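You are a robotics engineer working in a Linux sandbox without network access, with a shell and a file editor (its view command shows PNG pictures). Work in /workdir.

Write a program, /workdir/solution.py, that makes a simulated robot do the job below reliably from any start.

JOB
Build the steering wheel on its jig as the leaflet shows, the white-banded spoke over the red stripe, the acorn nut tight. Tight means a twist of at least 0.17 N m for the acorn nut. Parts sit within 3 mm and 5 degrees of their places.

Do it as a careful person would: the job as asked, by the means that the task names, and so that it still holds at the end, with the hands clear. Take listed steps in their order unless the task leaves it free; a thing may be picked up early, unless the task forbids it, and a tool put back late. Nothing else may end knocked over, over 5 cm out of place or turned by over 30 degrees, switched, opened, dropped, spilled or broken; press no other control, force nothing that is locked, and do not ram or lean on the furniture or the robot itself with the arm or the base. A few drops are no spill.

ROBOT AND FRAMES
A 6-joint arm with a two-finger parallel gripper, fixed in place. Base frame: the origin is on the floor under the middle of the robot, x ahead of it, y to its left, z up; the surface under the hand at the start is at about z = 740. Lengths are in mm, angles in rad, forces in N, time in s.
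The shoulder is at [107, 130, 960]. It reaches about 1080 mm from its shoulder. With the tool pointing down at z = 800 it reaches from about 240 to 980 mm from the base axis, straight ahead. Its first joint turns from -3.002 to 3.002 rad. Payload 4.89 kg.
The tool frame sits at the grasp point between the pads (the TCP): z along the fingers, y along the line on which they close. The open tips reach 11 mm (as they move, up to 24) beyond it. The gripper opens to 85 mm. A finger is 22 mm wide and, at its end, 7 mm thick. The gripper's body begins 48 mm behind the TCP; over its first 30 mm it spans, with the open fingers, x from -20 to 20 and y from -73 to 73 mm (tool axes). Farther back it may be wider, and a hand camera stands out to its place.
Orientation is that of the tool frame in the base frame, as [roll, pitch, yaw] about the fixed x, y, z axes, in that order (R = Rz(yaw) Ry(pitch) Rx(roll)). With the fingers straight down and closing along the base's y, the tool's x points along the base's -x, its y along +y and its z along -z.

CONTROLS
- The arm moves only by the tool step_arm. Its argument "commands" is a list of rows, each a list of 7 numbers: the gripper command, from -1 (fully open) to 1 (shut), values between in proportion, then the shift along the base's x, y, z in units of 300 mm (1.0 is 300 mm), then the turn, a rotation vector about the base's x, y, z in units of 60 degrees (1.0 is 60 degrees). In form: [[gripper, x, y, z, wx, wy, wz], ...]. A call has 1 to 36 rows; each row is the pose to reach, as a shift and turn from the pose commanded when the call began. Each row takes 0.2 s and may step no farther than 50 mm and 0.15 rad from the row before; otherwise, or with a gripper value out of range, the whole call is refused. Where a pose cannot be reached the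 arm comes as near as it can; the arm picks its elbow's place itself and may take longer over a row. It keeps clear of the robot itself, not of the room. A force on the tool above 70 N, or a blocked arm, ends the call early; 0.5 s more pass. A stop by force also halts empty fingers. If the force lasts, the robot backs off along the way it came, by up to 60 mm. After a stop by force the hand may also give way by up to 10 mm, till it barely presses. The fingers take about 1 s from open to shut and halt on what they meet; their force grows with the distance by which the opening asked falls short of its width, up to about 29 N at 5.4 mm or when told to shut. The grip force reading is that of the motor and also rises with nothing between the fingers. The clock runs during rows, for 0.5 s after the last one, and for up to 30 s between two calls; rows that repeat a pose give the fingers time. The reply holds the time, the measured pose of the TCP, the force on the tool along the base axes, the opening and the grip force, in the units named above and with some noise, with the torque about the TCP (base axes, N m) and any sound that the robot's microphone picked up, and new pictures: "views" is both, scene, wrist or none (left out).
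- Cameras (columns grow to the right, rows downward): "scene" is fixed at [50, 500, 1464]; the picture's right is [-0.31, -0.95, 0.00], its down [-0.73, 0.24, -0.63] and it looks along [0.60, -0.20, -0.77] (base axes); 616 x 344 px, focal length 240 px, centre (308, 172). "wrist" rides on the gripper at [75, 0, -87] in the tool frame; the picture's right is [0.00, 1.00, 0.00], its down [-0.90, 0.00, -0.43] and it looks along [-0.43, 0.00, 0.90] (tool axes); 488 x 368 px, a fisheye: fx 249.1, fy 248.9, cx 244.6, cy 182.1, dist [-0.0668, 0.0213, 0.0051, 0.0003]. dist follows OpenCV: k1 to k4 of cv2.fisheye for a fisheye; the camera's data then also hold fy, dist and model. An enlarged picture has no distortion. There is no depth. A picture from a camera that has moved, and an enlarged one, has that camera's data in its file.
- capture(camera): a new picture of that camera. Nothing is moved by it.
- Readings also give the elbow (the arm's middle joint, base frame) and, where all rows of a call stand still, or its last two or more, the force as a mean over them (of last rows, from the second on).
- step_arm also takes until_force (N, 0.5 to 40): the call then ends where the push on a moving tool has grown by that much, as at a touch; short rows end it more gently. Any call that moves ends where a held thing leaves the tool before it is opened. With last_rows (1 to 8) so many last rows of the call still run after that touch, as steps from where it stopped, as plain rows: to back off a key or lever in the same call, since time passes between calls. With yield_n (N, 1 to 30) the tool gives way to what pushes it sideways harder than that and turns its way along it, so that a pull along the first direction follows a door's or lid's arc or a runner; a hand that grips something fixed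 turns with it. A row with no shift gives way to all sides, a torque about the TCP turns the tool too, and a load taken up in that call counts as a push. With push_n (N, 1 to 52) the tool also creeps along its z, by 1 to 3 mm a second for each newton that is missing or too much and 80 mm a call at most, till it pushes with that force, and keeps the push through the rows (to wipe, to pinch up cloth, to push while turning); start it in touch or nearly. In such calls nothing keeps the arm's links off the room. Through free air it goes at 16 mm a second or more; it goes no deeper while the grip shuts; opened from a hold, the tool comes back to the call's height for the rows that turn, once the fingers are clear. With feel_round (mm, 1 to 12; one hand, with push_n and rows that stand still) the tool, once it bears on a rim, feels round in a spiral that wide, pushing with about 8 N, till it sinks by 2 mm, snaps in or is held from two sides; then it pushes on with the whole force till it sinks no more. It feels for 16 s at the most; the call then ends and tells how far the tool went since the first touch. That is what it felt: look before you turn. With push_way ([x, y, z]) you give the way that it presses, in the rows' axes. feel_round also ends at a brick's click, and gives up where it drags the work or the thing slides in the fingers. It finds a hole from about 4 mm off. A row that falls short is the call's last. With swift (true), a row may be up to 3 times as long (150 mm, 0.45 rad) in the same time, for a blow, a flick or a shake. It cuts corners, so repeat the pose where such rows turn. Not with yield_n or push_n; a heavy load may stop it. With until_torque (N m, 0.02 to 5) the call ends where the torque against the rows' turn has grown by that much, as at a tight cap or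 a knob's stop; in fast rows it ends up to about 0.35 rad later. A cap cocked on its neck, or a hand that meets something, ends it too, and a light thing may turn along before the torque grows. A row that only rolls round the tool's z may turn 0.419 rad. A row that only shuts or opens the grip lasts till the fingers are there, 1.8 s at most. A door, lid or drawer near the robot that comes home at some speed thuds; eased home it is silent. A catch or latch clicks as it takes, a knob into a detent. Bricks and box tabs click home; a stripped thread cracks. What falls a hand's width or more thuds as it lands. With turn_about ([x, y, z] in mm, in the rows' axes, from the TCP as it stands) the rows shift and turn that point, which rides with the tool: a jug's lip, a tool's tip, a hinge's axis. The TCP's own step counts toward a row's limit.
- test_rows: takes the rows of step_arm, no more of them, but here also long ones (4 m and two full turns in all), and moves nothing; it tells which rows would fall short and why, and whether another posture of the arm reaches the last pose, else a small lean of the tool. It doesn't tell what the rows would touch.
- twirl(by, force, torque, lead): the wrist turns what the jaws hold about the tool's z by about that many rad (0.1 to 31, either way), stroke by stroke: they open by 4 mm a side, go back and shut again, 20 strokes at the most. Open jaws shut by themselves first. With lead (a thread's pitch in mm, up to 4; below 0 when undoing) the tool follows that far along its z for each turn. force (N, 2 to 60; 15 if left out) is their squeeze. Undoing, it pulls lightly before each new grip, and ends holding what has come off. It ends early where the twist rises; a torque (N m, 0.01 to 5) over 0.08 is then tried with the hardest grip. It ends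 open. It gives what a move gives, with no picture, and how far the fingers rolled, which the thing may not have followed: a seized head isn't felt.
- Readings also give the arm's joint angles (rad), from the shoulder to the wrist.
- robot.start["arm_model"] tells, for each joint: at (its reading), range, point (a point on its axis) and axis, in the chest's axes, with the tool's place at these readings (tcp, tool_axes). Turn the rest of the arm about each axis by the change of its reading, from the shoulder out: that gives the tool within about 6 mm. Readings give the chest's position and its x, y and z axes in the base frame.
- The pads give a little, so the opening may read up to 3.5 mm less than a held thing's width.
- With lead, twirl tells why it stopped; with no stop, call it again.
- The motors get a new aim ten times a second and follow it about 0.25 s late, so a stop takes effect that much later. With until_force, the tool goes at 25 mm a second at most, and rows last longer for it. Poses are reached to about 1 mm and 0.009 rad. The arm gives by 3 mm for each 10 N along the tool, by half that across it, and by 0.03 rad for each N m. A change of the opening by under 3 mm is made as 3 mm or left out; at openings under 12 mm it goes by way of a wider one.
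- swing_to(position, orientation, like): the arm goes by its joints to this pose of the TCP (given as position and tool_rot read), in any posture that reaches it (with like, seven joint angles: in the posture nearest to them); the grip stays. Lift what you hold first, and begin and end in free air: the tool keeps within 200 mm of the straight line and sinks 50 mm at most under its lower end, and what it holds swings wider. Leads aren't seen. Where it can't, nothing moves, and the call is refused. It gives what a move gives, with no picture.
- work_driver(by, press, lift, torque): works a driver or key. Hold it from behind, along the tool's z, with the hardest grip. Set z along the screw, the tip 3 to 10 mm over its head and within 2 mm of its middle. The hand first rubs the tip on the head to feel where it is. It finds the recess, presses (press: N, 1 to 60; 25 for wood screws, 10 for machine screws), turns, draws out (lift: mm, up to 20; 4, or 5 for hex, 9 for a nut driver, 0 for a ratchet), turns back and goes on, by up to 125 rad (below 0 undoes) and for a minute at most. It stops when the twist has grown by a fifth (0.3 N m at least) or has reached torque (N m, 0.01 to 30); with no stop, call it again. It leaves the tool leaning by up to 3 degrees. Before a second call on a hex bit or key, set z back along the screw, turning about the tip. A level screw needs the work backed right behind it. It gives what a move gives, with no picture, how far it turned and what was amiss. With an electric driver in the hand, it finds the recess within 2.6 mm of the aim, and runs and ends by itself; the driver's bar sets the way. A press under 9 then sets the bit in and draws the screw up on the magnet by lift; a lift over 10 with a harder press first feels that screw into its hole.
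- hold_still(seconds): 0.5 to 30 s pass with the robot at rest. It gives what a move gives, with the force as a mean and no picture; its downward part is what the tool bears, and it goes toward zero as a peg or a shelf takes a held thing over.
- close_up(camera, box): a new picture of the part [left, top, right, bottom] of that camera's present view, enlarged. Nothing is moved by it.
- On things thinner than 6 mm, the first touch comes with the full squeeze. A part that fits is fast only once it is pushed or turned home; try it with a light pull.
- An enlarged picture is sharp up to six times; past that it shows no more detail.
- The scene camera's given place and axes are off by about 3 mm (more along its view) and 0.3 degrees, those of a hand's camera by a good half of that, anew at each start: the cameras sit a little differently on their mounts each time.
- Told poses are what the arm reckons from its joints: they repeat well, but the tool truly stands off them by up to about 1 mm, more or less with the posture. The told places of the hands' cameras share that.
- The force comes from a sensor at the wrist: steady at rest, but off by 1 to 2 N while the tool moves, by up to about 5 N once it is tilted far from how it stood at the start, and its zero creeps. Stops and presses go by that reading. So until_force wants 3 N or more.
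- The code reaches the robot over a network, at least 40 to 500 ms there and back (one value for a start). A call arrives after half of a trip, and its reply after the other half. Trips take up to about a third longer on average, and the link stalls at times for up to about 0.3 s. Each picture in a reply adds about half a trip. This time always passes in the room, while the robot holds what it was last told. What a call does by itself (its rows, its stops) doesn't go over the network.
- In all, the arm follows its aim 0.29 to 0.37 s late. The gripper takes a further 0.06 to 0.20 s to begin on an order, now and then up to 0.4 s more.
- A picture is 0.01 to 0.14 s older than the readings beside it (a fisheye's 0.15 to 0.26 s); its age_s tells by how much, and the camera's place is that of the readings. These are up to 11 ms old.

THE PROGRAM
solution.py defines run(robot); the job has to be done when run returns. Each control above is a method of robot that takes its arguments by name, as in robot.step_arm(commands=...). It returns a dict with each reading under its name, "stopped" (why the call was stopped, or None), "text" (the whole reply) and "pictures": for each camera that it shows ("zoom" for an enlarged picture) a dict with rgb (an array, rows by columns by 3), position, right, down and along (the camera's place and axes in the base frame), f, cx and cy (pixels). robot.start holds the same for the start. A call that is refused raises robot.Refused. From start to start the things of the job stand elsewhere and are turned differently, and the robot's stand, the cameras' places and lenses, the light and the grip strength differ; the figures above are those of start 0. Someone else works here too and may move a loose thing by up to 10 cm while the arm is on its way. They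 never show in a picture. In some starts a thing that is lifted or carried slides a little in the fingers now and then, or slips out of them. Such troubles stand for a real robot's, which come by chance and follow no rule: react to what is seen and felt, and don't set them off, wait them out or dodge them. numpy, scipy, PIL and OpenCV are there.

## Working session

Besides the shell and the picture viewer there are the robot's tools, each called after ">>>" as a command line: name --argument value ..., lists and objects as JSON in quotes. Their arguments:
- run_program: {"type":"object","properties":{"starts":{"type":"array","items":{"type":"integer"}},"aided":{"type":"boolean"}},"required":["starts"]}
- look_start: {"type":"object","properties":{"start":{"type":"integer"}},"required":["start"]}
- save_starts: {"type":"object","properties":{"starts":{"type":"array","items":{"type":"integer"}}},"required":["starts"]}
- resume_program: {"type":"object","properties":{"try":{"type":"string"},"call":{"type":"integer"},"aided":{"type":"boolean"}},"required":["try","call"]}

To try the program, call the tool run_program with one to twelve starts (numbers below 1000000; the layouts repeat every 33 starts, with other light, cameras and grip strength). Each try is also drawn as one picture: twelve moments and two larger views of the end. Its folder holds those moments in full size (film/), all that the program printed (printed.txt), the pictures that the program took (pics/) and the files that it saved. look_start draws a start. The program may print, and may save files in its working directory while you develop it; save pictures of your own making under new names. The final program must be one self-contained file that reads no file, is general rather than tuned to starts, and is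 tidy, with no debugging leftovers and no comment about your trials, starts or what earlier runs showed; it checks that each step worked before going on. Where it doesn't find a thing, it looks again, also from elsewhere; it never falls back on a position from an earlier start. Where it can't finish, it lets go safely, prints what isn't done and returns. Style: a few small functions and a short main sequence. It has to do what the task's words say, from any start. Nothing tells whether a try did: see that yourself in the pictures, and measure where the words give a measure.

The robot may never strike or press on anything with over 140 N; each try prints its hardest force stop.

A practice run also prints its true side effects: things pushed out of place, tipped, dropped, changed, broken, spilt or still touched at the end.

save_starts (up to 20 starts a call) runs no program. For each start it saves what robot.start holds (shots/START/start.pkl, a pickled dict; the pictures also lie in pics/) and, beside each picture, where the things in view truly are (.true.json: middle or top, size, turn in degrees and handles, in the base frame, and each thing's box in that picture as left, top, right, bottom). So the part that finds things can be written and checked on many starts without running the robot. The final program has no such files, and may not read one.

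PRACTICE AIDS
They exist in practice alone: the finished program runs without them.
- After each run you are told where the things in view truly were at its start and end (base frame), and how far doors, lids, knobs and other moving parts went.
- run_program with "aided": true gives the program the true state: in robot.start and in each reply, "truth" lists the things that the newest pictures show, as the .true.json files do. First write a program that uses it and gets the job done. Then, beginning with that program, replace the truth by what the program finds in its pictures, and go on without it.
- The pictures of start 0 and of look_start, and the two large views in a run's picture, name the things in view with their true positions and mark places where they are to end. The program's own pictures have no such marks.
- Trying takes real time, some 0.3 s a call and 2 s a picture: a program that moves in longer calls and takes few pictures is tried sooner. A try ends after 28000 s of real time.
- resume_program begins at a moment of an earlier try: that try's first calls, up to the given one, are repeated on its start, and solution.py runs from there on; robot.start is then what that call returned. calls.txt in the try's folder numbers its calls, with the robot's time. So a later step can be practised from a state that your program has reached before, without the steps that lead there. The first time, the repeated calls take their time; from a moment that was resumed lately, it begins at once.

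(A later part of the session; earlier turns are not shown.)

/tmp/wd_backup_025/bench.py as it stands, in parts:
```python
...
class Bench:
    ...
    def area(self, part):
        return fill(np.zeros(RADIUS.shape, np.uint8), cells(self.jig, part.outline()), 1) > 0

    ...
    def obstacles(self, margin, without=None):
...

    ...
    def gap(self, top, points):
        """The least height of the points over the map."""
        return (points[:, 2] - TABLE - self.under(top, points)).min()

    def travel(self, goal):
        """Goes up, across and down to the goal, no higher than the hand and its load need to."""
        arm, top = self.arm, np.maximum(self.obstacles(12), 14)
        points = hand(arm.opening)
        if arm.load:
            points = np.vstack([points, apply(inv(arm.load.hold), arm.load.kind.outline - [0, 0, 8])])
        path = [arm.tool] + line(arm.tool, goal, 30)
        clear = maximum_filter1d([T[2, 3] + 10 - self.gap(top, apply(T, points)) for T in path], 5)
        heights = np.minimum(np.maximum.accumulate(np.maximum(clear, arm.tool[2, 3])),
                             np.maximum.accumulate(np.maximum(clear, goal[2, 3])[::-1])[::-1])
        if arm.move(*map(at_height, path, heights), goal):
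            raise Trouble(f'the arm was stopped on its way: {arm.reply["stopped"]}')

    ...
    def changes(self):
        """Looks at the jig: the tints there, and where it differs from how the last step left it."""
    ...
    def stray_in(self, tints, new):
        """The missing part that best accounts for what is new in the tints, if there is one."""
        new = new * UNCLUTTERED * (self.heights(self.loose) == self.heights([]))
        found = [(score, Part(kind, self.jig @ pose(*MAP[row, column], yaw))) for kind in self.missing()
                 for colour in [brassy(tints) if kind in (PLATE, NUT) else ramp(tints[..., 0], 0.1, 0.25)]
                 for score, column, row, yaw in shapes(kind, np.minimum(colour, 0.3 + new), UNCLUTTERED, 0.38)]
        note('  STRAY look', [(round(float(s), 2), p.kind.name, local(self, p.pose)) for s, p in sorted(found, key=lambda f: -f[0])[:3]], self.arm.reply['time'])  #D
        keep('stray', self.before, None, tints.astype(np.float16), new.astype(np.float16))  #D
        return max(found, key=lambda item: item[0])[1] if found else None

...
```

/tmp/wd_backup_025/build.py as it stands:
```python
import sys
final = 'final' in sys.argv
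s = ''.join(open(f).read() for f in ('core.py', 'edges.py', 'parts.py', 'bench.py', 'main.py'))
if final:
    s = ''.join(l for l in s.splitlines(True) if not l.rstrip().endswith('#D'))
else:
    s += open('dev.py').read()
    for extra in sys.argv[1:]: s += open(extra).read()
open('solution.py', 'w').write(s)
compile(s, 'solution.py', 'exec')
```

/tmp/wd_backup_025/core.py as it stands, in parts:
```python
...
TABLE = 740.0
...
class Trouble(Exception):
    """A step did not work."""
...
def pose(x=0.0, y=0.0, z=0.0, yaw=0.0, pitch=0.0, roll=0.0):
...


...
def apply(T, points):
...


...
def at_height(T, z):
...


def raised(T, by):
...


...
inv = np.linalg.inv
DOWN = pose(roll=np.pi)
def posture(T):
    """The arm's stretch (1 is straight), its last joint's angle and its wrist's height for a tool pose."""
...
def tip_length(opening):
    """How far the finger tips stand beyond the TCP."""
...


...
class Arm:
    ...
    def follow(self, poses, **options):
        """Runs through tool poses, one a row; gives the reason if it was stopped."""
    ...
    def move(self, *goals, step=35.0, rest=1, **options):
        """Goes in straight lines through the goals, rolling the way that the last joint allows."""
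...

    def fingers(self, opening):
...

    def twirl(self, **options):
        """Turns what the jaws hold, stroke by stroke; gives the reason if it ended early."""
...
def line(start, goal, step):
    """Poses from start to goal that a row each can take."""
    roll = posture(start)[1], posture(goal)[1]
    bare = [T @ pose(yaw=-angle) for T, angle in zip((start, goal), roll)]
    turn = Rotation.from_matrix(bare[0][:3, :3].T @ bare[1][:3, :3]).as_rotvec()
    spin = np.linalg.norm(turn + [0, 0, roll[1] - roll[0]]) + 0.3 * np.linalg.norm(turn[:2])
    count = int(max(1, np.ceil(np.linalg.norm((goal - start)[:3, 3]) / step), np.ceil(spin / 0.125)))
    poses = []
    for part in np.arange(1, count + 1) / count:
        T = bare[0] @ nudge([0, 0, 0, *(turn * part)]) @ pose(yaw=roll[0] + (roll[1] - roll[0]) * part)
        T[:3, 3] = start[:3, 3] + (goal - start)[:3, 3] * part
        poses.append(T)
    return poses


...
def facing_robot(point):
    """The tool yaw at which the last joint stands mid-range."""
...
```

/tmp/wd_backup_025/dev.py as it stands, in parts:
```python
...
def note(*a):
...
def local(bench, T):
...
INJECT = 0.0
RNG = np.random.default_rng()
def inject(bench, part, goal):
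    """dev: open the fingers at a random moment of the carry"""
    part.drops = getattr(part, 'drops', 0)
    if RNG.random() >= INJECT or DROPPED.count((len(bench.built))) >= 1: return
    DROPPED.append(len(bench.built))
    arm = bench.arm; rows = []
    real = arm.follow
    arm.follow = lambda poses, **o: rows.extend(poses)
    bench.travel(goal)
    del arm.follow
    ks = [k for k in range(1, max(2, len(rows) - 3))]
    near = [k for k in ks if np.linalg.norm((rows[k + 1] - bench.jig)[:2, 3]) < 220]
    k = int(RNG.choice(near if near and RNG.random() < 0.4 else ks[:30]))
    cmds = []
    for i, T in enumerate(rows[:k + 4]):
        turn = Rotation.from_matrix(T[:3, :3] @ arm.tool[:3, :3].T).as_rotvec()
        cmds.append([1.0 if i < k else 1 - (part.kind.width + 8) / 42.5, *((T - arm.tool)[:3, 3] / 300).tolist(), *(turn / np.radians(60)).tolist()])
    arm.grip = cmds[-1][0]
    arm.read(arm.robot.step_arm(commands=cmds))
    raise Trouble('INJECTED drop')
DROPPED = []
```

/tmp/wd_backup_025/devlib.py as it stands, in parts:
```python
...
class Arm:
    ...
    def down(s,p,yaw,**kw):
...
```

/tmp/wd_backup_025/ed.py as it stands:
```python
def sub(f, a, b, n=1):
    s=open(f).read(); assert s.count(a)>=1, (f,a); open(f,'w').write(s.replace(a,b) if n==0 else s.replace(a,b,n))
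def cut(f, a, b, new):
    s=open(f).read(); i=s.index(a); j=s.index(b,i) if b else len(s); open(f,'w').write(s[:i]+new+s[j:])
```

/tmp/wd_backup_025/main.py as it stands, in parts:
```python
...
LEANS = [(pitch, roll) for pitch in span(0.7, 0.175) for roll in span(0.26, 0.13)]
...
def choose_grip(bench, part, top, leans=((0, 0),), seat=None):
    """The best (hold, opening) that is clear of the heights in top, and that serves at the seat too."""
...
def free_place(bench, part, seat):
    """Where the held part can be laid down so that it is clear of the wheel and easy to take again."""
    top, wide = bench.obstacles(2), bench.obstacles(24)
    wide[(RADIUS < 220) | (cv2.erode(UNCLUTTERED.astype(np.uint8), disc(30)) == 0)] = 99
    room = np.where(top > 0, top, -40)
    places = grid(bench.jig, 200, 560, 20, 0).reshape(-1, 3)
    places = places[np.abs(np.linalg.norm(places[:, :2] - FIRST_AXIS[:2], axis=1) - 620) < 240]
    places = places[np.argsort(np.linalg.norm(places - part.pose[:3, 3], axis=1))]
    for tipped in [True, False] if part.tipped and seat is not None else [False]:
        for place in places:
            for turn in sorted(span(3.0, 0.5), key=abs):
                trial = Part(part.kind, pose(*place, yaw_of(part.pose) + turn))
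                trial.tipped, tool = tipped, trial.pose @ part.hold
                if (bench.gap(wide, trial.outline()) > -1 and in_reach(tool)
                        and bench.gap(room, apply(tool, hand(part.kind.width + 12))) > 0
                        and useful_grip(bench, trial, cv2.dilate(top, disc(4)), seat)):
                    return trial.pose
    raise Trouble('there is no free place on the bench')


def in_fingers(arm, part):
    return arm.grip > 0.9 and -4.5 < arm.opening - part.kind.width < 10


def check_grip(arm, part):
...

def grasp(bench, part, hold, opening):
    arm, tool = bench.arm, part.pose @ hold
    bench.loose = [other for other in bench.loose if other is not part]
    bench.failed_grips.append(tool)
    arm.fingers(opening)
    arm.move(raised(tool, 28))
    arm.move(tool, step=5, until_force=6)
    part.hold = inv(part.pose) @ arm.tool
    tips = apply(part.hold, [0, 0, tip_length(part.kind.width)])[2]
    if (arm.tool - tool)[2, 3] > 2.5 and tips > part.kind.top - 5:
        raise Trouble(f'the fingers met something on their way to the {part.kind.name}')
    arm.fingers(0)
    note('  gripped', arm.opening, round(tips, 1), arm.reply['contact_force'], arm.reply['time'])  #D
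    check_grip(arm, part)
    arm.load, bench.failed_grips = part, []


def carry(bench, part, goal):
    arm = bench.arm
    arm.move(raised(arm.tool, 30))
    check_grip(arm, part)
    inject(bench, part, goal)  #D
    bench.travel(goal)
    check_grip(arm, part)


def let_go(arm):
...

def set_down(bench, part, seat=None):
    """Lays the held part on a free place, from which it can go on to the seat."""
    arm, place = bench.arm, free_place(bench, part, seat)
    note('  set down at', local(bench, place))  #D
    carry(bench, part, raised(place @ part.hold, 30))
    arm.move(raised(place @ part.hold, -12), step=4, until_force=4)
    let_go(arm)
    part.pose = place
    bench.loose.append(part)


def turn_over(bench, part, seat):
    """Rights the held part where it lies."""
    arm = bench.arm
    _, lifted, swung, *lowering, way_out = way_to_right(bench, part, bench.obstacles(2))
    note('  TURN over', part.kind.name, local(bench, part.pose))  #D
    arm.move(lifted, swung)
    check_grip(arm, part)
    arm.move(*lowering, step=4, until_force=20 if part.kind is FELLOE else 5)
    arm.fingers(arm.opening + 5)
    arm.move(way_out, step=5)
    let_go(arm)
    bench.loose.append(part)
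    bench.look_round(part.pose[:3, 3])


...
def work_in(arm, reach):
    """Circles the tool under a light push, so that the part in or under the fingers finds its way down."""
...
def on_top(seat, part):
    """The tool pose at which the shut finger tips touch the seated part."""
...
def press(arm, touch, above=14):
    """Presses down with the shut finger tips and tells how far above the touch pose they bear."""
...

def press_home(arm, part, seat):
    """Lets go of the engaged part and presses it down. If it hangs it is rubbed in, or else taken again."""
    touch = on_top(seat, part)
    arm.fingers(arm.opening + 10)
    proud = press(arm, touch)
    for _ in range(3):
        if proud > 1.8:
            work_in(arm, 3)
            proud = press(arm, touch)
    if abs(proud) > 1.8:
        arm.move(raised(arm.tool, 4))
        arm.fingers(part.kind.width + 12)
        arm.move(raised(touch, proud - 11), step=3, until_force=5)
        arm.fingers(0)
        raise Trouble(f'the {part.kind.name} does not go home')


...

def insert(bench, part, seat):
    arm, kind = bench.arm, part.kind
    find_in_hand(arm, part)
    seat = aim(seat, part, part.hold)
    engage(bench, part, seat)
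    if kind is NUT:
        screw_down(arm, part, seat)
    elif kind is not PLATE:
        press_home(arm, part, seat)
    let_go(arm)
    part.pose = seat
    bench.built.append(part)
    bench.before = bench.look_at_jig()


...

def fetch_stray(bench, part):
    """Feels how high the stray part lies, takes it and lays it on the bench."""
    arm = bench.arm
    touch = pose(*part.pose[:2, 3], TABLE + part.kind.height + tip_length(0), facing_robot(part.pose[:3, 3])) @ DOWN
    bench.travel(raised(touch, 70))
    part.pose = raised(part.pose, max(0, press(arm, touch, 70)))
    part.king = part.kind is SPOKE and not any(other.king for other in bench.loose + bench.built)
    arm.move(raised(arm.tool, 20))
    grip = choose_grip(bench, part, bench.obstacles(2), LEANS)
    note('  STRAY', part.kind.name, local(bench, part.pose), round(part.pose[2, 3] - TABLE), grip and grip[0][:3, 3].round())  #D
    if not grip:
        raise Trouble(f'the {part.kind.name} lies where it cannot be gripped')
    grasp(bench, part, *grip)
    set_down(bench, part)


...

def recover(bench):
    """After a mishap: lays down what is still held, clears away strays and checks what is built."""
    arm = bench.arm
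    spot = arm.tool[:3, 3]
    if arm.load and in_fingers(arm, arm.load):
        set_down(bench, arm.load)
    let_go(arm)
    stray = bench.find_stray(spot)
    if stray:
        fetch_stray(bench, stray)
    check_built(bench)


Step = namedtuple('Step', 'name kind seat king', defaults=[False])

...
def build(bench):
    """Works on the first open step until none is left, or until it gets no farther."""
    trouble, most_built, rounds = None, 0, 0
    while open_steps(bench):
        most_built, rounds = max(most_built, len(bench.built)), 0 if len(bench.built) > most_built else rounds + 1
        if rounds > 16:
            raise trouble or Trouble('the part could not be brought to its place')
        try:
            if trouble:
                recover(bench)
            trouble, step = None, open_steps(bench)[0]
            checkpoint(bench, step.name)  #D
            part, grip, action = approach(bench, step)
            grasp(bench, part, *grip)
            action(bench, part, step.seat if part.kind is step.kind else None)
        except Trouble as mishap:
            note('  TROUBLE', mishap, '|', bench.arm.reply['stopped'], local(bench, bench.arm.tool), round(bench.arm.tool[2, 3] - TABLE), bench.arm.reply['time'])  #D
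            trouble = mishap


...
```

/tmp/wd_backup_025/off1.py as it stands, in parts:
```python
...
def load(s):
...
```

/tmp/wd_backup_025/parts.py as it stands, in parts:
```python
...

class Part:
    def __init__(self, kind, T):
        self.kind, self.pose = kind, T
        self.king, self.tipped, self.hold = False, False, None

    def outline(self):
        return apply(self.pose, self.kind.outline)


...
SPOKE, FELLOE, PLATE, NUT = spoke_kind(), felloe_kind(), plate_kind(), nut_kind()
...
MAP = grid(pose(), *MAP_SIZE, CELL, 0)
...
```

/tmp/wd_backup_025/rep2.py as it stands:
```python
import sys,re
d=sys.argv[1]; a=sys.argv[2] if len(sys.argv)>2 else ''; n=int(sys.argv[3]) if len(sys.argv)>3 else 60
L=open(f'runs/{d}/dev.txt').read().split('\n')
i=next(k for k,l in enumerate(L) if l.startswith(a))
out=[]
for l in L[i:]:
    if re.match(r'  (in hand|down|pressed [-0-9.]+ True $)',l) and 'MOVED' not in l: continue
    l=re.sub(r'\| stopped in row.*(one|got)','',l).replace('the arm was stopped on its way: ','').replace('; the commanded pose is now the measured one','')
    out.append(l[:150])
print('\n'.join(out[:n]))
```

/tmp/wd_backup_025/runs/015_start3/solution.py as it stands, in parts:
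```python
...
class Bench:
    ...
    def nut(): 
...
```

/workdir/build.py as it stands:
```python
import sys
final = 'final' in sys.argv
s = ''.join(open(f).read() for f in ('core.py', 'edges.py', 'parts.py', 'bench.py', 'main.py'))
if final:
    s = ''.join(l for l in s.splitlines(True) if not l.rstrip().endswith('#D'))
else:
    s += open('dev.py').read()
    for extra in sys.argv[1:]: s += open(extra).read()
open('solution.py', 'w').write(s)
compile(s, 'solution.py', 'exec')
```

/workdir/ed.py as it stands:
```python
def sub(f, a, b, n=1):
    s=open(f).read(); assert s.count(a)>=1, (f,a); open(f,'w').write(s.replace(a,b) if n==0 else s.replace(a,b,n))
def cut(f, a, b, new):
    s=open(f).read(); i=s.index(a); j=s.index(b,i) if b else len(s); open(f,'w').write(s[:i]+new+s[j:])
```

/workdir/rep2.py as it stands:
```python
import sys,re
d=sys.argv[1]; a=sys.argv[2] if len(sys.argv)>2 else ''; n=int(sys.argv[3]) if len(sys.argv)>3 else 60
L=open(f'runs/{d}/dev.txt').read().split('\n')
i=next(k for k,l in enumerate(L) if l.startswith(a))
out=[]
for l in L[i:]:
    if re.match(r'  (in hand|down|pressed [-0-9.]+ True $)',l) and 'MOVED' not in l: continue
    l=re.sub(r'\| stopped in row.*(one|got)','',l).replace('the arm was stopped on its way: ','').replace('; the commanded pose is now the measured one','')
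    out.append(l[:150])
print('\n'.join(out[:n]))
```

```bash
rm -rf /tmp/wd_backup_025; cd /workdir && python - <<'E'
from ed import *
sub('core.py','np.ceil(spin / 0.125)','np.ceil(spin / 0.115)')
sub('parts.py','''class Part:
    def __init__(self, kind, T):
        self.kind, self.pose = kind, T
''','''class Part:
    """hold is the tool's pose in the part's frame; sag is how far a held part may reach below its underside."""

    def __init__(self, kind, T, sag=8.0):
        self.kind, self.pose, self.sag = kind, T, sag
''')
sub('bench.py','arm.load.kind.outline - [0, 0, 8])','arm.load.kind.outline - [0, 0, arm.load.sag])')
sub('bench.py','pose(*MAP[row, column], yaw)))','pose(*MAP[row, column], yaw), 35))')
sub('main.py','bench.gap(wide, trial.outline()) > -1','bench.gap(wide, np.vstack([trial.outline(), place])) > -1')
sub('main.py',"""    return arm.grip > 0.9 and -4.5 < arm.opening - part.kind.width < 10""",
"""    return arm.grip > 0.9 and min(part.kind.width, part.kind.height) - 4.5 < arm.opening < part.kind.width + 10""")
cut('main.py','def grasp(','def carry(','''def grasp(bench, part, hold, opening):
    arm, tool = bench.arm, part.pose @ hold
    bench.loose = [other for other in bench.loose if other is not part]
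    bench.failed_grips.append(tool)
    arm.fingers(opening)
    arm.move(raised(tool, 28))
    arm.move(tool, step=5, until_force=6)
    tips = apply(inv(part.pose) @ arm.tool, [0, 0, tip_length(part.kind.width)])[2]
    stopped_short = (arm.tool - tool)[2, 3] > 2.5 and tips > part.kind.top - 5
    if stopped_short:
        arm.move(raised(arm.tool, 3))
    part.hold = inv(part.pose) @ arm.tool
    arm.fingers(0)
    note('  gripped', arm.opening, round(tips, 1), arm.reply['contact_force'], arm.reply['time'], 'SHORT' * int(stopped_short))  #D
    check_grip(arm, part)
    arm.load, bench.failed_grips = part, []
    if stopped_short:
        raise Trouble(f'the {part.kind.name} lay higher than it seemed')


''')
cut('main.py','def set_down(','def turn_over(','''def set_down(bench, part, seat=None):
    """Lays the held part on a free place, from which it can go on to the seat. One that stands on edge is toppled."""
    arm, place = bench.arm, free_place(bench, part, seat)
    on_edge = arm.opening < part.kind.width - 10
    tool = place @ part.hold @ pose(roll=0.5 * on_edge)
    note('  set down at', local(bench, place), 'ON EDGE' * on_edge)  #D
    carry(bench, part, raised(tool, 22 + part.sag))
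    arm.move(at_height(tool, TABLE + 12), step=4, until_force=4)
    if on_edge:
        arm.fingers(70)
    let_go(arm)
    part.pose = place
    bench.loose.append(part)


''')
cut('main.py','def press_home(','def insert(','''def reach_down(arm, opening, goal):
    """Takes the shut finger tips off the part, opens them and lowers them round it."""
    arm.move(raised(arm.tool, 4))
    arm.fingers(opening)
    arm.move(goal, step=3, until_force=5)


def press_home(arm, part, seat, astray=False):
    """Lets go of the engaged part and presses it down. If it hangs it is rubbed in, or else taken again."""
    touch = on_top(seat, part)
    arm.fingers(arm.opening + 10)
    proud = press(arm, touch)
    for _ in range(3):
        if proud > 1.8 and not astray:
            work_in(arm, 3)
            proud = press(arm, touch)
    if abs(proud) > 1.8 or astray:
        reach_down(arm, part.kind.width + 32, raised(touch, proud - 12))
        arm.fingers(0)
        raise Trouble(f'the {part.kind.name} does not go home')


def screw_down(arm, part, seat):
    """Starts the nut on the stud and turns it till it is tight. If it isn't home then, it is taken off again."""
    arm.follow([arm.tool] * 3, push_n=8, feel_round=3)
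    note('  felt', (inv(seat) @ arm.tool @ inv(part.hold))[:3, 3].round(1), arm.reply['stopped'])  #D
    stop = ''
    for _ in range(3):
        stop = stop or arm.twirl(by=20, torque=0.3, lead=1.5)
        note('  twirl', (inv(seat) @ arm.tool @ inv(part.hold))[:3, 3].round(1), stop, arm.opening)  #D
    gripping = arm.tool
    if 'torque asked for' not in stop or press(arm, on_top(seat, part)) > 2.5:
        reach_down(arm, part.kind.width + 12, gripping)
        for _ in range(3):
            if not in_fingers(arm, part):
                arm.twirl(by=-20, torque=0.8, lead=-1.5)
        raise Trouble('the acorn nut did not come tight on the plate')


''')
cut('main.py','def fetch_stray(','def recover(','''def feel(bench, part):
    """Sets the shut finger tips on the stray part, and so learns how high it lies."""
    touch = pose(*part.pose[:2, 3], TABLE + part.kind.height + tip_length(0), facing_robot(part.pose[:3, 3])) @ DOWN
    bench.travel(raised(touch, 70))
    part.pose = raised(part.pose, max(0, press(bench.arm, touch, 70)))


def drag_to_middle(bench, nut):
    """Draws the nut to the middle of its gap between two spokes; gives the only grip that there is room for."""
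    x, y, _ = apply(inv(bench.jig), nut.pose[:3, 3])
    middle = bench.jig @ pose(yaw=np.radians(np.degrees(np.arctan2(y, x)) // 60 * 60 + 30)) @ pose(76, 0, 12)
    start = bench.arm.tool
    bench.arm.follow(line(start, pose(*(middle - nut.pose)[:2, 3]) @ start, 1.5), push_n=3)
    nut.pose = middle
    ways = [pose(z=8 + tip_length(24), yaw=yaw) @ DOWN for yaw in (0, np.pi)]
    return min(ways, key=lambda hold: abs(posture(middle @ hold)[1])), 38


def fetch_stray(bench, part):
    """Takes a part that lies askew and lays it on the bench."""
    in_gap = part.kind is NUT and 50 < np.linalg.norm((part.pose - bench.jig)[:2, 3]) < 95
    if in_gap:
        part.pose = pose(*0.046 * (part.pose - bench.before.camera)[:2, 3]) @ part.pose
    part.king = part.kind is SPOKE and not any(other.king for other in bench.loose + bench.built)
    feel(bench, part)
    note('  STRAY', part.kind.name, local(bench, part.pose), round(part.pose[2, 3] - TABLE), 'GAP' * int(in_gap))  #D
    grip = drag_to_middle(bench, part) if in_gap else choose_grip(bench, part, bench.obstacles(2), LEANS)
    bench.arm.move(raised(bench.arm.tool, 20))
    if not grip:
        raise Trouble(f'the {part.kind.name} lies where it cannot be gripped')
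    grasp(bench, part, *grip)
    set_down(bench, part)


def check_built(bench):
    """Presses on spokes and felloes that no longer look as they did, and takes off what is plainly astray."""
    arm, (_, changed) = bench.arm, bench.changes()
    note('  changed', [round(float(changed[bench.area(part)].mean()), 2) for part in bench.built])  #D
    for part in bench.built[::-1]:
        pile = [other for other in bench.built if np.linalg.norm((other.pose - part.pose)[:2, 3]) < 20]
        doubt = max(changed[bench.area(other)].mean() for other in pile)
        if part.kind in (SPOKE, FELLOE) and part is pile[-1] and doubt > 0.15:
            note('  CHECK', part.kind.name, local(bench, part.pose))  #D
            bench.travel(raised(on_top(part.pose, part), 30))
            bench.built.remove(part)
            arm.load = part
            press_home(arm, part, part.pose, doubt > 0.48)
            let_go(arm)
            bench.built.append(part)


''')
sub('dev.py',"""    if RNG.random() >= INJECT or DROPPED.count((len(bench.built))) >= 1: return""",
"""    if part.kind.name in REPEAT:
        if np.linalg.norm((goal - bench.jig)[:2, 3]) > 130 or DROPPED.count(part.kind.name) >= REPEAT[part.kind.name]: return
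        DROPPED.append(part.kind.name)
    elif RNG.random() >= INJECT or DROPPED.count((len(bench.built))) >= 1: return""")
sub('dev.py',"""    cmds = []
""","""    if part.kind.name in REPEAT:
        lo, hi = ZONE[part.kind.name]
        k = int(RNG.choice([k for k in ks if lo < np.linalg.norm((rows[k + 1] - bench.jig)[:2, 3]) < hi] or ks))
    cmds = []
""")
sub('dev.py',"DROPPED = []\n","DROPPED = []\nREPEAT = {}\nZONE = {'acorn nut': (30, 170), 'hub plate': (60, 260), 'felloe': (0, 400)}\n")
open('inj2.py','w').write("REPEAT = {'acorn nut': 6, 'hub plate': 5}\n")
E
grep -h "changed" runs/025_*/dev.txt | tr -d '[],' | tr ' ' '\n' | grep -E '^[0-9.]+$' | sort -n | awk '{a[NR]=$1} END{print NR; for(i=NR-45;i<=NR;i++) printf "%s ", a[i]; print ""}'; python build.py inj2.py
```

```text
806
49 55 55 70 73 74 74 75 75 76 76 76 77 77 78 84 84 889.5 931.0 1267.4 1314.9 1361.5 1403.8 1445.5 1452.1 1492.7 1502.9 1540.1 1555.5 1582.8 1607.2 1619.6 1660.0 1661.1 1708.4 1713.2 1755.6 1766.8 1817.5 1870.7 1922.3 1973.2 2039.4 2103.8 2196.5 2249.1 
```

```bash
cd /workdir && python - <<'E'
from ed import *
sub('main.py','if rounds > 16:','if rounds > PATIENCE:')
sub('main.py',"Step = namedtuple(","PATIENCE = 16\nStep = namedtuple(")
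open('inj2.py','w').write("REPEAT = {'acorn nut': 6, 'hub plate': 5}\nPATIENCE = 30\n")
E
python build.py inj2.py
```

```text
(no output)
```

>>> run_program --starts '[1,4,7,12]'

```text
start 1: the program ran to its end; ended at 2325 s after 951 calls; force stops 1, the hardest at 70 N; side effects: none; picture: runs/026_start1/film.png
truly, at the start (base frame, mm): king spoke middle [409.0, 355.0, 749.0], turned 124.0 degrees; wheel spoke middle [449.0, 442.0, 749.0], turned 126.0 degrees; wheel spoke middle [608.0, 526.0, 749.0], turned -45.0 degrees; wheel spoke middle [541.0, 531.0, 749.0], turned 137.0 degrees; wheel spoke middle [458.0, 197.0, 749.0], turned -62.0 degrees; wheel spoke middle [230.0, 514.0, 749.0], turned 154.0 degrees; rim felloe middle [607.0, 46.0, 749.0], turned -118.0 degrees; rim felloe middle [1068.0, 93.0, 749.0], turned -71.0 degrees; rim felloe middle [734.0, 45.0, 749.0], turned 48.0 degrees; rim felloe middle [808.0, -146.0, 749.0], turned -143.0 degrees; rim felloe middle [812.0, 110.0, 749.0], turned 67.0 degrees; rim felloe middle [944.0, -43.0, 749.0], turned 114.0 degrees; hub plate middle [968.0, 192.0, 748.0], turned 131.0 degrees; acorn nut middle [789.0, 396.0, 753.0], turned 157.0 degrees
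truly, at the end (base frame, mm): king spoke middle [691.0, 337.0, 769.0], turned 45.0 degrees; wheel spoke middle [590.0, 364.0, 769.0], turned 105.0 degrees; wheel spoke middle [643.0, 161.0, 769.0], turned -75.0 degrees; wheel spoke middle [543.0, 189.0, 769.0], turned -135.0 degrees; wheel spoke middle [515.0, 290.0, 769.0], turned 165.0 degrees; wheel spoke middle [718.0, 236.0, 769.0], turned -15.0 degrees; rim felloe middle [693.0, 339.0, 778.0], turned 45.0 degrees; rim felloe middle [720.0, 236.0, 778.0], turned -15.0 degrees; rim felloe middle [513.0, 291.0, 778.0], turned 165.0 degrees; rim felloe middle [541.0, 186.0, 778.0], turned -135.0 degrees; rim felloe middle [589.0, 367.0, 778.0], turned 105.0 degrees; rim felloe middle [644.0, 159.0, 778.0], turned -75.0 degrees; hub plate middle [616.0, 263.0, 785.0], turned -174.0 degrees; acorn nut middle [617.0, 263.0, 806.0], turned 136.0 degrees

start 4: the program ran to its end; ended at 1238 s after 588 calls; force stops 46, the hardest at 102 N; side effects: none; picture: runs/026_start4/film.png
truly, at the start (base frame, mm): king spoke middle [371.0, 372.0, 749.0], turned 137.0 degrees; wheel spoke middle [465.0, 381.0, 749.0], turned 146.0 degrees; wheel spoke middle [663.0, 365.0, 749.0], turned -150.0 degrees; wheel spoke middle [570.0, 481.0, 749.0], turned -169.0 degrees; wheel spoke middle [341.0, 225.0, 749.0], turned 140.0 degrees; wheel spoke middle [397.0, 263.0, 749.0], turned -44.0 degrees; rim felloe middle [647.0, -66.0, 749.0], turned -133.0 degrees; rim felloe middle [849.0, -271.0, 749.0], turned -143.0 degrees; rim felloe middle [780.0, -67.0, 749.0], turned 46.0 degrees; rim felloe middle [984.0, -183.0, 749.0], turned 62.0 degrees; rim felloe middle [853.0, -40.0, 749.0],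 turned 36.0 degrees; rim felloe middle [1017.0, -31.0, 749.0], turned 144.0 degrees; hub plate middle [866.0, 111.0, 748.0], turned 89.0 degrees; acorn nut middle [929.0, -4.0, 753.0], turned 139.0 degrees
truly, at the end (base frame, mm): king spoke middle [726.0, 231.0, 769.0], turned 45.0 degrees; wheel spoke middle [578.0, 83.0, 769.0], turned -135.0 degrees; wheel spoke middle [500.0, 432.0, 749.0], turned 19.0 degrees; wheel spoke middle [754.0, 130.0, 769.0], turned -15.0 degrees; wheel spoke middle [679.0, 55.0, 769.0], turned -75.0 degrees; wheel spoke middle [551.0, 184.0, 769.0], turned 165.0 degrees; rim felloe middle [728.0, 233.0, 778.0], turned 45.0 degrees; rim felloe middle [576.0, 81.0, 778.0], turned -135.0 degrees; rim felloe middle [493.0, 332.0, 762.0], turned -142.0 degrees; rim felloe middle [679.0, 54.0, 778.0], turned -75.0 degrees; rim felloe middle [547.0, 185.0, 778.0], turned 165.0 degrees; rim felloe middle [755.0, 129.0, 778.0], turned -15.0 degrees; hub plate middle [598.0, 382.0, 748.0], turned 85.0 degrees; acorn nut middle [929.0, -4.0, 753.0], turned 139.0 degrees; leaflet middle [985.0, 358.0, 873.0], turned -41.0 degrees
Not done: spoke 2, felloe 2, hub plate, acorn nut (the arm was stopped on its way: stopped in row 3: the force on the tool passed its limit at 80 N (the readings are from after the stop); the commanded pose is now the measured one).

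start 7: the program ran to its end; ended at 2135 s after 942 calls; force stops 0; side effects: none; picture: runs/026_start7/film.png
truly, at the start (base frame, mm): king spoke middle [314.0, 463.0, 749.0], turned -24.0 degrees; wheel spoke middle [272.0, 403.0, 749.0], turned -47.0 degrees; wheel spoke middle [447.0, 464.0, 749.0], turned 145.0 degrees; wheel spoke middle [567.0, 475.0, 749.0], turned 133.0 degrees; wheel spoke middle [404.0, 249.0, 749.0], turned -82.0 degrees; wheel spoke middle [169.0, 380.0, 749.0], turned 137.0 degrees; rim felloe middle [785.0, -62.0, 749.0], turned 25.0 degrees; rim felloe middle [753.0, -185.0, 749.0], turned 53.0 degrees; rim felloe middle [751.0, 98.0, 749.0], turned -35.0 degrees; rim felloe middle [890.0, -235.0, 749.0], turned 141.0 degrees; rim felloe middle [863.0, 87.0, 749.0], turned -54.0 degrees; rim felloe middle [992.0, -100.0, 749.0], turned -125.0 degrees; hub plate middle [557.0, 3.0, 748.0], turned -107.0 degrees
truly, at the end (base frame, mm): king spoke middle [691.0, 267.0, 769.0], turned 45.0 degrees; wheel spoke middle [643.0, 92.0, 769.0], turned -75.0 degrees; wheel spoke middle [542.0, 118.0, 769.0], turned -135.0 degrees; wheel spoke middle [515.0, 219.0, 769.0], turned 165.0 degrees; wheel spoke middle [590.0, 293.0, 769.0], turned 105.0 degrees; wheel spoke middle [718.0, 166.0, 769.0], turned -15.0 degrees; rim felloe middle [589.0, 296.0, 778.0], turned 105.0 degrees; rim felloe middle [541.0, 116.0, 778.0], turned -135.0 degrees; rim felloe middle [513.0, 220.0, 778.0], turned 165.0 degrees; rim felloe middle [721.0, 165.0, 778.0], turned -15.0 degrees; rim felloe middle [693.0, 269.0, 778.0], turned 45.0 degrees; rim felloe middle [644.0, 89.0, 778.0], turned -76.0 degrees; hub plate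 middle [616.0, 193.0, 785.0], turned 127.0 degrees; acorn nut middle [617.0, 192.0, 806.0], turned -109.0 degrees

start 12: the program ran to its end; ended at 3291 s after 1263 calls; force stops 3, the hardest at 70 N; side effects: none; picture: runs/026_start12/film.png
truly, at the start (base frame, mm): king spoke middle [495.0, 793.0, 749.0], turned 21.0 degrees; wheel spoke middle [414.0, 656.0, 749.0], turned 116.0 degrees; wheel spoke middle [681.0, 589.0, 749.0], turned -63.0 degrees; wheel spoke middle [534.0, 497.0, 749.0], turned -122.0 degrees; wheel spoke middle [378.0, 407.0, 749.0], turned 146.0 degrees; wheel spoke middle [374.0, 559.0, 749.0], turned 115.0 degrees; rim felloe middle [681.0, 77.0, 749.0], turned 45.0 degrees; rim felloe middle [900.0, -93.0, 749.0], turned 61.0 degrees; rim felloe middle [755.0, 157.0, 749.0], turned 28.0 degrees; rim felloe middle [934.0, 56.0, 749.0], turned 178.0 degrees; rim felloe middle [842.0, 204.0, 749.0], turned 41.0 degrees; rim felloe middle [1061.0, 201.0, 749.0], turned -91.0 degrees; hub plate middle [865.0, 369.0, 748.0], turned -32.0 degrees; acorn nut middle [934.0, 233.0, 753.0], turned -143.0 degrees
truly, at the end (base frame, mm): king spoke middle [726.0, 443.0, 769.0], turned 45.0 degrees; wheel spoke middle [753.0, 342.0, 769.0], turned -15.0 degrees; wheel spoke middle [625.0, 470.0, 769.0], turned 105.0 degrees; wheel spoke middle [551.0, 396.0, 769.0], turned 165.0 degrees; wheel spoke middle [578.0, 295.0, 769.0], turned -135.0 degrees; wheel spoke middle [801.0, 214.0, 749.0], turned -177.0 degrees; rim felloe middle [549.0, 397.0, 778.0], turned 165.0 degrees; rim felloe middle [763.0, 66.0, 749.0], turned -78.0 degrees; rim felloe middle [625.0, 473.0, 778.0], turned 105.0 degrees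; rim felloe middle [576.0, 293.0, 778.0], turned -135.0 degrees; rim felloe middle [728.0, 445.0, 778.0], turned 45.0 degrees; rim felloe middle [756.0, 342.0, 778.0], turned -15.0 degrees; hub plate middle [729.0, 151.0, 748.0], turned -26.0 degrees; acorn nut middle [934.0, 233.0, 753.0], turned -143.0 degrees
Not done: spoke 5, felloe 5, hub plate, acorn nut (the part to take next could not be made out).
```

```bash
cd /workdir; python rep2.py 026_start4 'hub plate' 70
```

```text
hub plate 744.4
 approach hub plate (40 280 -0d) insert [-0. -0. 28.] 54 seen 0.73 9.00 
 approach hub plate (40 280 -1d) insert [-0. -0. 28.] 54 seen 0.80 9.00 
  gripped 35.9 4.6 [0.1, 0.2, -0.1] 757.8 
  TROUBLE INJECTED drop | None (25 168 135d) 93 761.5
  COUNT 14 []
  changed [0.11, 0.05, 0.04, 0.04, 0.04, 0.04, 0.04, 0.03, 0.02, 0.02, 0.01, 0.05]
 approach hub plate (36 256 -0d) insert [-0. -0. 28.] 54 seen 0.74 9.00 
 approach hub plate (37 256 1d) insert [-0. -0. 28.] 54 seen 0.79 9.00 
  gripped 35.9 5.1 [0.2, 0.0, -0.1] 792.6 
  TROUBLE INJECTED drop | None (4 28 137d) 109 797.0
  COUNT 13 ['hub plate']
  STRAY look [(0.82, 'hub plate', '(22 168 0d)')] 815.0
  pressed 8.6 True HIGH
  STRAY hub plate (22 168 0d) 9 
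  gripped 0.0 11.6 [-0.5, -1.4, 3.7] 839.2 SHORT
  TROUBLE the hub plate is not in the fingers | None (22 168 135d) 48 839.2
  COUNT 13 ['hub plate']
  STRAY look [(0.83, 'hub plate', '(22 168 0d)')] 857.7
  pressed 9.3 True HIGH
  STRAY hub plate (22 168 0d) 9 
  gripped 35.9 5.3 [-1.4, 3.1, 2.5] 881.6 
  set down at (80 260 0d) 
  changed [0.06, 0.05, 0.03, 0.07, 0.04, 0.01, 0.05, 0.1, 0.04, 0.02, 0.02, 0.0]
 approach hub plate (80 260 0d) insert [-0. -0. 28.] 54 seen - 
 approach hub plate (75 268 -0d) insert [-0. -0. 28.] 54 seen 0.74 9.00 
  gripped 0.0 4.9 [-0.3, -0.4, -0.7] 913.2 
  TROUBLE the hub plate is not in the fingers | None (75 267 135d) 28 913.2
  COUNT 14 []
  changed [0.04, 0.06, 0.03, 0.03, 0.03, 0.06, 0.04, 0.11, 0.03, 0.01, 0.01, 0.04]
 approach hub plate (137 238 -0d) insert [-0. -0. 28.] 54 seen 0.78 9.00 
 approach hub plate (137 238 1d) insert [-0. -0. 28.] 54 seen 0.68 9.00 
  gripped 35.5 5.6 [0.0, 0.9, 0.1] 946.0 
  TROUBLE INJECTED drop | None (13 24 137d) 111 950.4
  COUNT 13 ['hub plate']
  STRAY look [(0.81, 'hub plate', '(102 182 0d)'), (0.81, 'hub plate', '(104 182 0d)'), (0.81, 'hub plate', '(102 184 0d)')] 968.7
  pressed 12.5 True HIGH
  STRAY hub plate (102 182 0d) 12 
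  gripped 15.5 6.4 [0.0, 3.7, 15.2] 993.2 
  set down at (120 240 0d) ON EDGE
  TROUBLE the hub plate is not in the fingers  (102 182 105d) 70 994.2
  COUNT 14 []
  changed [0.12, 0.72, 0.04, 0.04, 0.05, 0.07, 0.05, 0.79, 0.04, 0.07, 0.01, 0.05]
  CHECK felloe (57 99 60d)
  pressed 12.7 True HIGH
  TROUBLE the felloe does not go home  (59 98 150d) 83 1031.5
  COUNT 13 ['felloe']
  STRAY look [(0.63, 'felloe', '(60 106 64d)'), (0.38, 'felloe', '(52 64 132d)')] 1050.6
  pressed 39.2 True HIGH
  STRAY felloe (60 106 64d) 39 
  gripped 24.8 2.2 [-3.5, 5.7, 15.7] 1072.3 
  set down at (0 240 -79d) 
  changed [0.08, 0.65, 0.03, 0.02, 0.02, 0.02, 0.03, 0.01, 0.0, 0.01, 0.02]
  CHECK spoke (53 91 60d)
  pressed 2.7 True HIGH
  TROUBLE the spoke does not go home | None (58 99 -120d) 62 1114.3
  set down at (100 300 -26d) 
  COUNT 13 ['felloe']
  STRAY look [(0.6, 'felloe', '(54 94 60d)'), (0.42, 'felloe', '(6 234 152d)')] 1143.8
  pressed 10.6 True HIGH
  STRAY felloe (54 94 60d) 11 
  gripped 32.6 1.5 [-2.8, 12.2, 2.0] 1167.3 
  set down at (0 240 -83d) 
  STOPPED stopped in row 2: the force on the tool passed its limit at 73 N (the readings are from af 1168.8
  STOPPED stopped in row 3: the force on the tool passed its limit at 79 N (the readings are from af 1170.0
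  TROUBLE stopped in row 3: the force on the tool passed its limit at 79 N (the readings are from after the stop)  (57 98 151d) 37 1170.0
  set down at (0 240 -83d) 
  STOPPED stopped in row 2: the force on the tool passed its limit at 78 N (the readings are from af 1171.3
  STOPPED stopped in row 3: the force on the tool passed its limit at 101 N (the readings are from a 1172.4
  TROUBLE stopped in row 3: the force on the tool passed its limit at 101 N (the readings are from after the stop)  (56 98 151d) 38 1172.4
```

```bash
cd /workdir && python rep2.py 026_start12 'hub plate' 110
```

```text
hub plate 635.6
 approach hub plate (-119 -361 -1d) insert [-0. -0. 28.] 54 seen 0.81 9.00 
 approach hub plate (-120 -360 1d) insert [-0. -0. 28.] 54 seen 0.81 9.00 
  gripped 36.0 5.8 [0.9, 0.5, 0.1] 649.0 
  TROUBLE INJECTED drop | None (-18 -55 155d) 111 653.8
  COUNT 13 ['hub plate']
  STRAY look [(0.68, 'hub plate', '(-58 -168 0d)'), (0.68, 'hub plate', '(-58 -166 0d)'), (0.68, 'hub plate', '(-60 -164 0d)')] 671.5
  pressed 22.6 True HIGH
  STRAY hub plate (-58 -168 0d) 23 
  gripped 0.0 5.8 [2.3, -0.3, 3.3] 692.9 
  TROUBLE the hub plate is not in the fingers  (-57 -170 135d) 57 692.9
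  COUNT 13 ['hub plate']
  STRAY look [(0.76, 'hub plate', '(-64 -172 0d)'), (0.76, 'hub plate', '(-62 -172 0d)'), (0.76, 'hub plate', '(-64 -170 0d)')] 710.2
  pressed 18.3 True HIGH
  STRAY hub plate (-64 -172 0d) 18 
  gripped 35.6 5.9 [2.2, -1.3, 4.7] 731.8 
  set down at (-120 -240 0d) 
  changed [0.13, 0.06, 0.03, 0.08, 0.71, 0.07, 0.03, 0.01, 0.01, 0.01, 0.8, 0.02]
  CHECK felloe (-57 -99 -120d)
  pressed 2.2 True HIGH
  TROUBLE the felloe does not go home | None (-58 -99 150d) 65 766.1
  set down at (20 -240 97d) 
  COUNT 14 []
  changed [0.12, 0.07, 0.07, 0.07, 0.77, 0.06, 0.02, 0.02, 0.01, 0.02, 0.03]
  CHECK spoke (-52 -91 -120d)
  pressed 3.5 True HIGH
  TROUBLE the spoke does not go home | None (-57 -99 60d) 61 814.4
  set down at (-40 -320 23d) 
  COUNT 14 []
  changed [0.08, 0.12, 0.05, 0.07, 0.17, 0.06, 0.02, 0.02, 0.01, 0.05]
  CHECK felloe (57 -99 -60d)
 approach spoke (-29 -315 24d) insert [ 9. -0. 26.] 36 seen 0.81 0.89 
 approach spoke (-30 -316 23d) insert [ 9. -0. 26.] 36 seen 0.82 2.00 
  gripped 18.0 1.8 [1.1, 0.3, 0.5] 872.0 
 approach felloe (22 -238 97d) insert [ 0.  0. 25.] 50 seen 0.77 0.18 
 approach felloe (21 -239 98d) insert [ 0.  0. 25.] 50 seen 0.69 0.39 
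  gripped 32.4 1.3 [1.6, 0.0, 0.7] 915.5 
 approach hub plate (-119 -249 -1d) insert [-0. -0. 28.] 54 seen 0.78 9.00 
 approach hub plate (-118 -249 1d) insert [-0. -0. 28.] 54 seen 0.84 9.00 
  gripped 35.6 5.3 [0.4, 0.6, 1.1] 955.0 
  TROUBLE INJECTED drop | None (-71 -149 153d) 93 958.1
  COUNT 14 []
  changed [0.2, 0.08, 0.05, 0.07, 0.05, 0.05, 0.02, 0.01, 0.02, 0.04, 0.12, 0.02]
  CHECK felloe (114 0 0d)
 approach hub plate (-115 -241 1d) insert [-0.  0. 28.] 54 seen 0.68 9.00 
 approach hub plate (-115 -241 0d) insert [-0.  0. 28.] 54 seen 0.80 9.00 
  gripped 35.6 5.9 [1.1, -0.5, 2.3] 1002.7 
  TROUBLE INJECTED drop | None (-58 -120 123d) 94 1006.1
  COUNT 14 ['hub plate']
  STRAY look [] 1022.9
  STRAY look [] 1022.9
  STRAY look [] 1039.9
  changed [0.18, 0.13, 0.05, 0.11, 0.09, 0.01, 0.02, 0.02, 0.04, 0.94, 0.78, 0.04]
  CHECK felloe (114 0 0d)
  CHECK felloe (-57 -99 -120d)
  pressed -6.0 False HIGH
  TROUBLE the felloe does not go home | None (-57 -99 150d) 53 1079.2
  COUNT 14 ['felloe', 'hub plate']
  STRAY look [(0.92, 'felloe', '(-100 -160 48d)'), (0.44, 'felloe', '(-36 -102 -112d)')] 1097.7
  pressed 7.5 True HIGH
  STRAY felloe (-100 -160 48d) 8 
  gripped 35.6 1.0 [0.6, -0.1, 2.3] 1121.7 
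  set down at (-140 -220 19d) 
  changed [0.16, 0.12, 0.02, 0.09, 0.1, 0.02, 0.03, 0.01, 0.05, 0.96, 0.01]
  CHECK felloe (114 0 0d)
  CHECK spoke (-52 -91 -120d)
  pressed -5.9 False HIGH
  TROUBLE the spoke does not go home | None (-57 -99 60d) 60 1169.8
  COUNT 13 ['felloe']
  STRAY look [(0.44, 'felloe', '(-36 -102 -112d)'), (0.43, 'felloe', '(-138 -210 20d)')] 1186.3
  pressed 21.9 True HIGH
  STRAY felloe (-36 -102 -112d) 22 
  gripped 32.8 1.7 [4.2, -11.9, 1.8] 1208.2 
  set down at (-40 -300 76d) 
  TROUBLE stopped in row 2: the held thing left the tool  (-36 -102 158d) 135 1210.4
  COUNT 13 ['felloe']
  STRAY look [(0.44, 'felloe', '(-32 -104 -112d)'), (0.44, 'felloe', '(-138 -212 20d)')] 1228.7
  pressed 22.5 True HIGH
  STRAY felloe (-32 -104 -112d) 22 
  gripped 33.5 1.3 [4.0, -8.9, 2.0] 1250.3 
  set down at (-40 -300 76d) 
  STOPPED stopped in row 2: the force on the tool passed its limit at 70 N (the readings are from af 1251.6
  TROUBLE stopped in row 3: the held thing left the tool  (-35 -112 155d) 118 1252.7
  COUNT 13 ['felloe']
  STRAY look [(0.45, 'felloe', '(-32 -104 -112d)'), (0.44, 'felloe', '(-138 -210 20d)')] 1270.5
  pressed 22.1 True HIGH
  STRAY felloe (-32 -104 -112d) 22 
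  gripped 33.5 1.9 [1.5, -9.1, 0.8] 1292.7 
  set down at (-40 -300 76d) 
  TROUBLE the felloe is not in the fingers  (-32 -105 158d) 78 1294.1
  COUNT 13 ['felloe']
  STRAY look [(0.44, 'felloe', '(-32 -104 -112d)'), (0.43, 'felloe', '(-138 -210 20d)')] 1312.7
  pressed 22.1 True HIGH
  STRAY felloe (-32 -104 -112d) 22 
  gripped 33.8 1.4 [3.9, -9.4, 2.1] 1334.8 
  set down at (-40 -300 76d) 
  STOPPED stopped in row 2: the force on the tool passed its limit at 70 N (the readings are from af 1336.1
  STOPPED stopped in row 3: the force on the tool passed its limit at 70 N (the readings are from af 1337.2
  TROUBLE stopped in row 3: the force on the tool passed its limit at 70 N (the readings are from after the stop)  (-35 -107 161d) 64 1337.2
  COUNT 13 ['felloe']
  STRAY look [(0.45, 'felloe', '(-138 -212 20d)'), (0.44, 'felloe', '(-32 -104 -112d)')] 1355.9
  pressed 3.0 True HIGH
  STRAY felloe (-138 -212 20d) 3 
  gripped 33.8 7.4 [0.1, -0.9, 1.6] 1380.6 
  set down at (-140 -300 -123d) 
  changed [0.2, 0.11, 0.04, 0.06, 0.07, 0.02, 0.01, 0.01, 0.04, 0.04]
  CHECK felloe (114 0 0d)
 approach hub plate (-100 -208 -0d) set_down [-0.  0. 28.] 54 seen 0.56 9.00 
 approach spoke (-4 -215 138d) set_down [ 9. -3. 28.] 36 seen 0.92 1.19 
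 approach hub plate (-101 -208 0d) set_down [ 0. -0. 28.] 54 seen 0.77 9.00 
```

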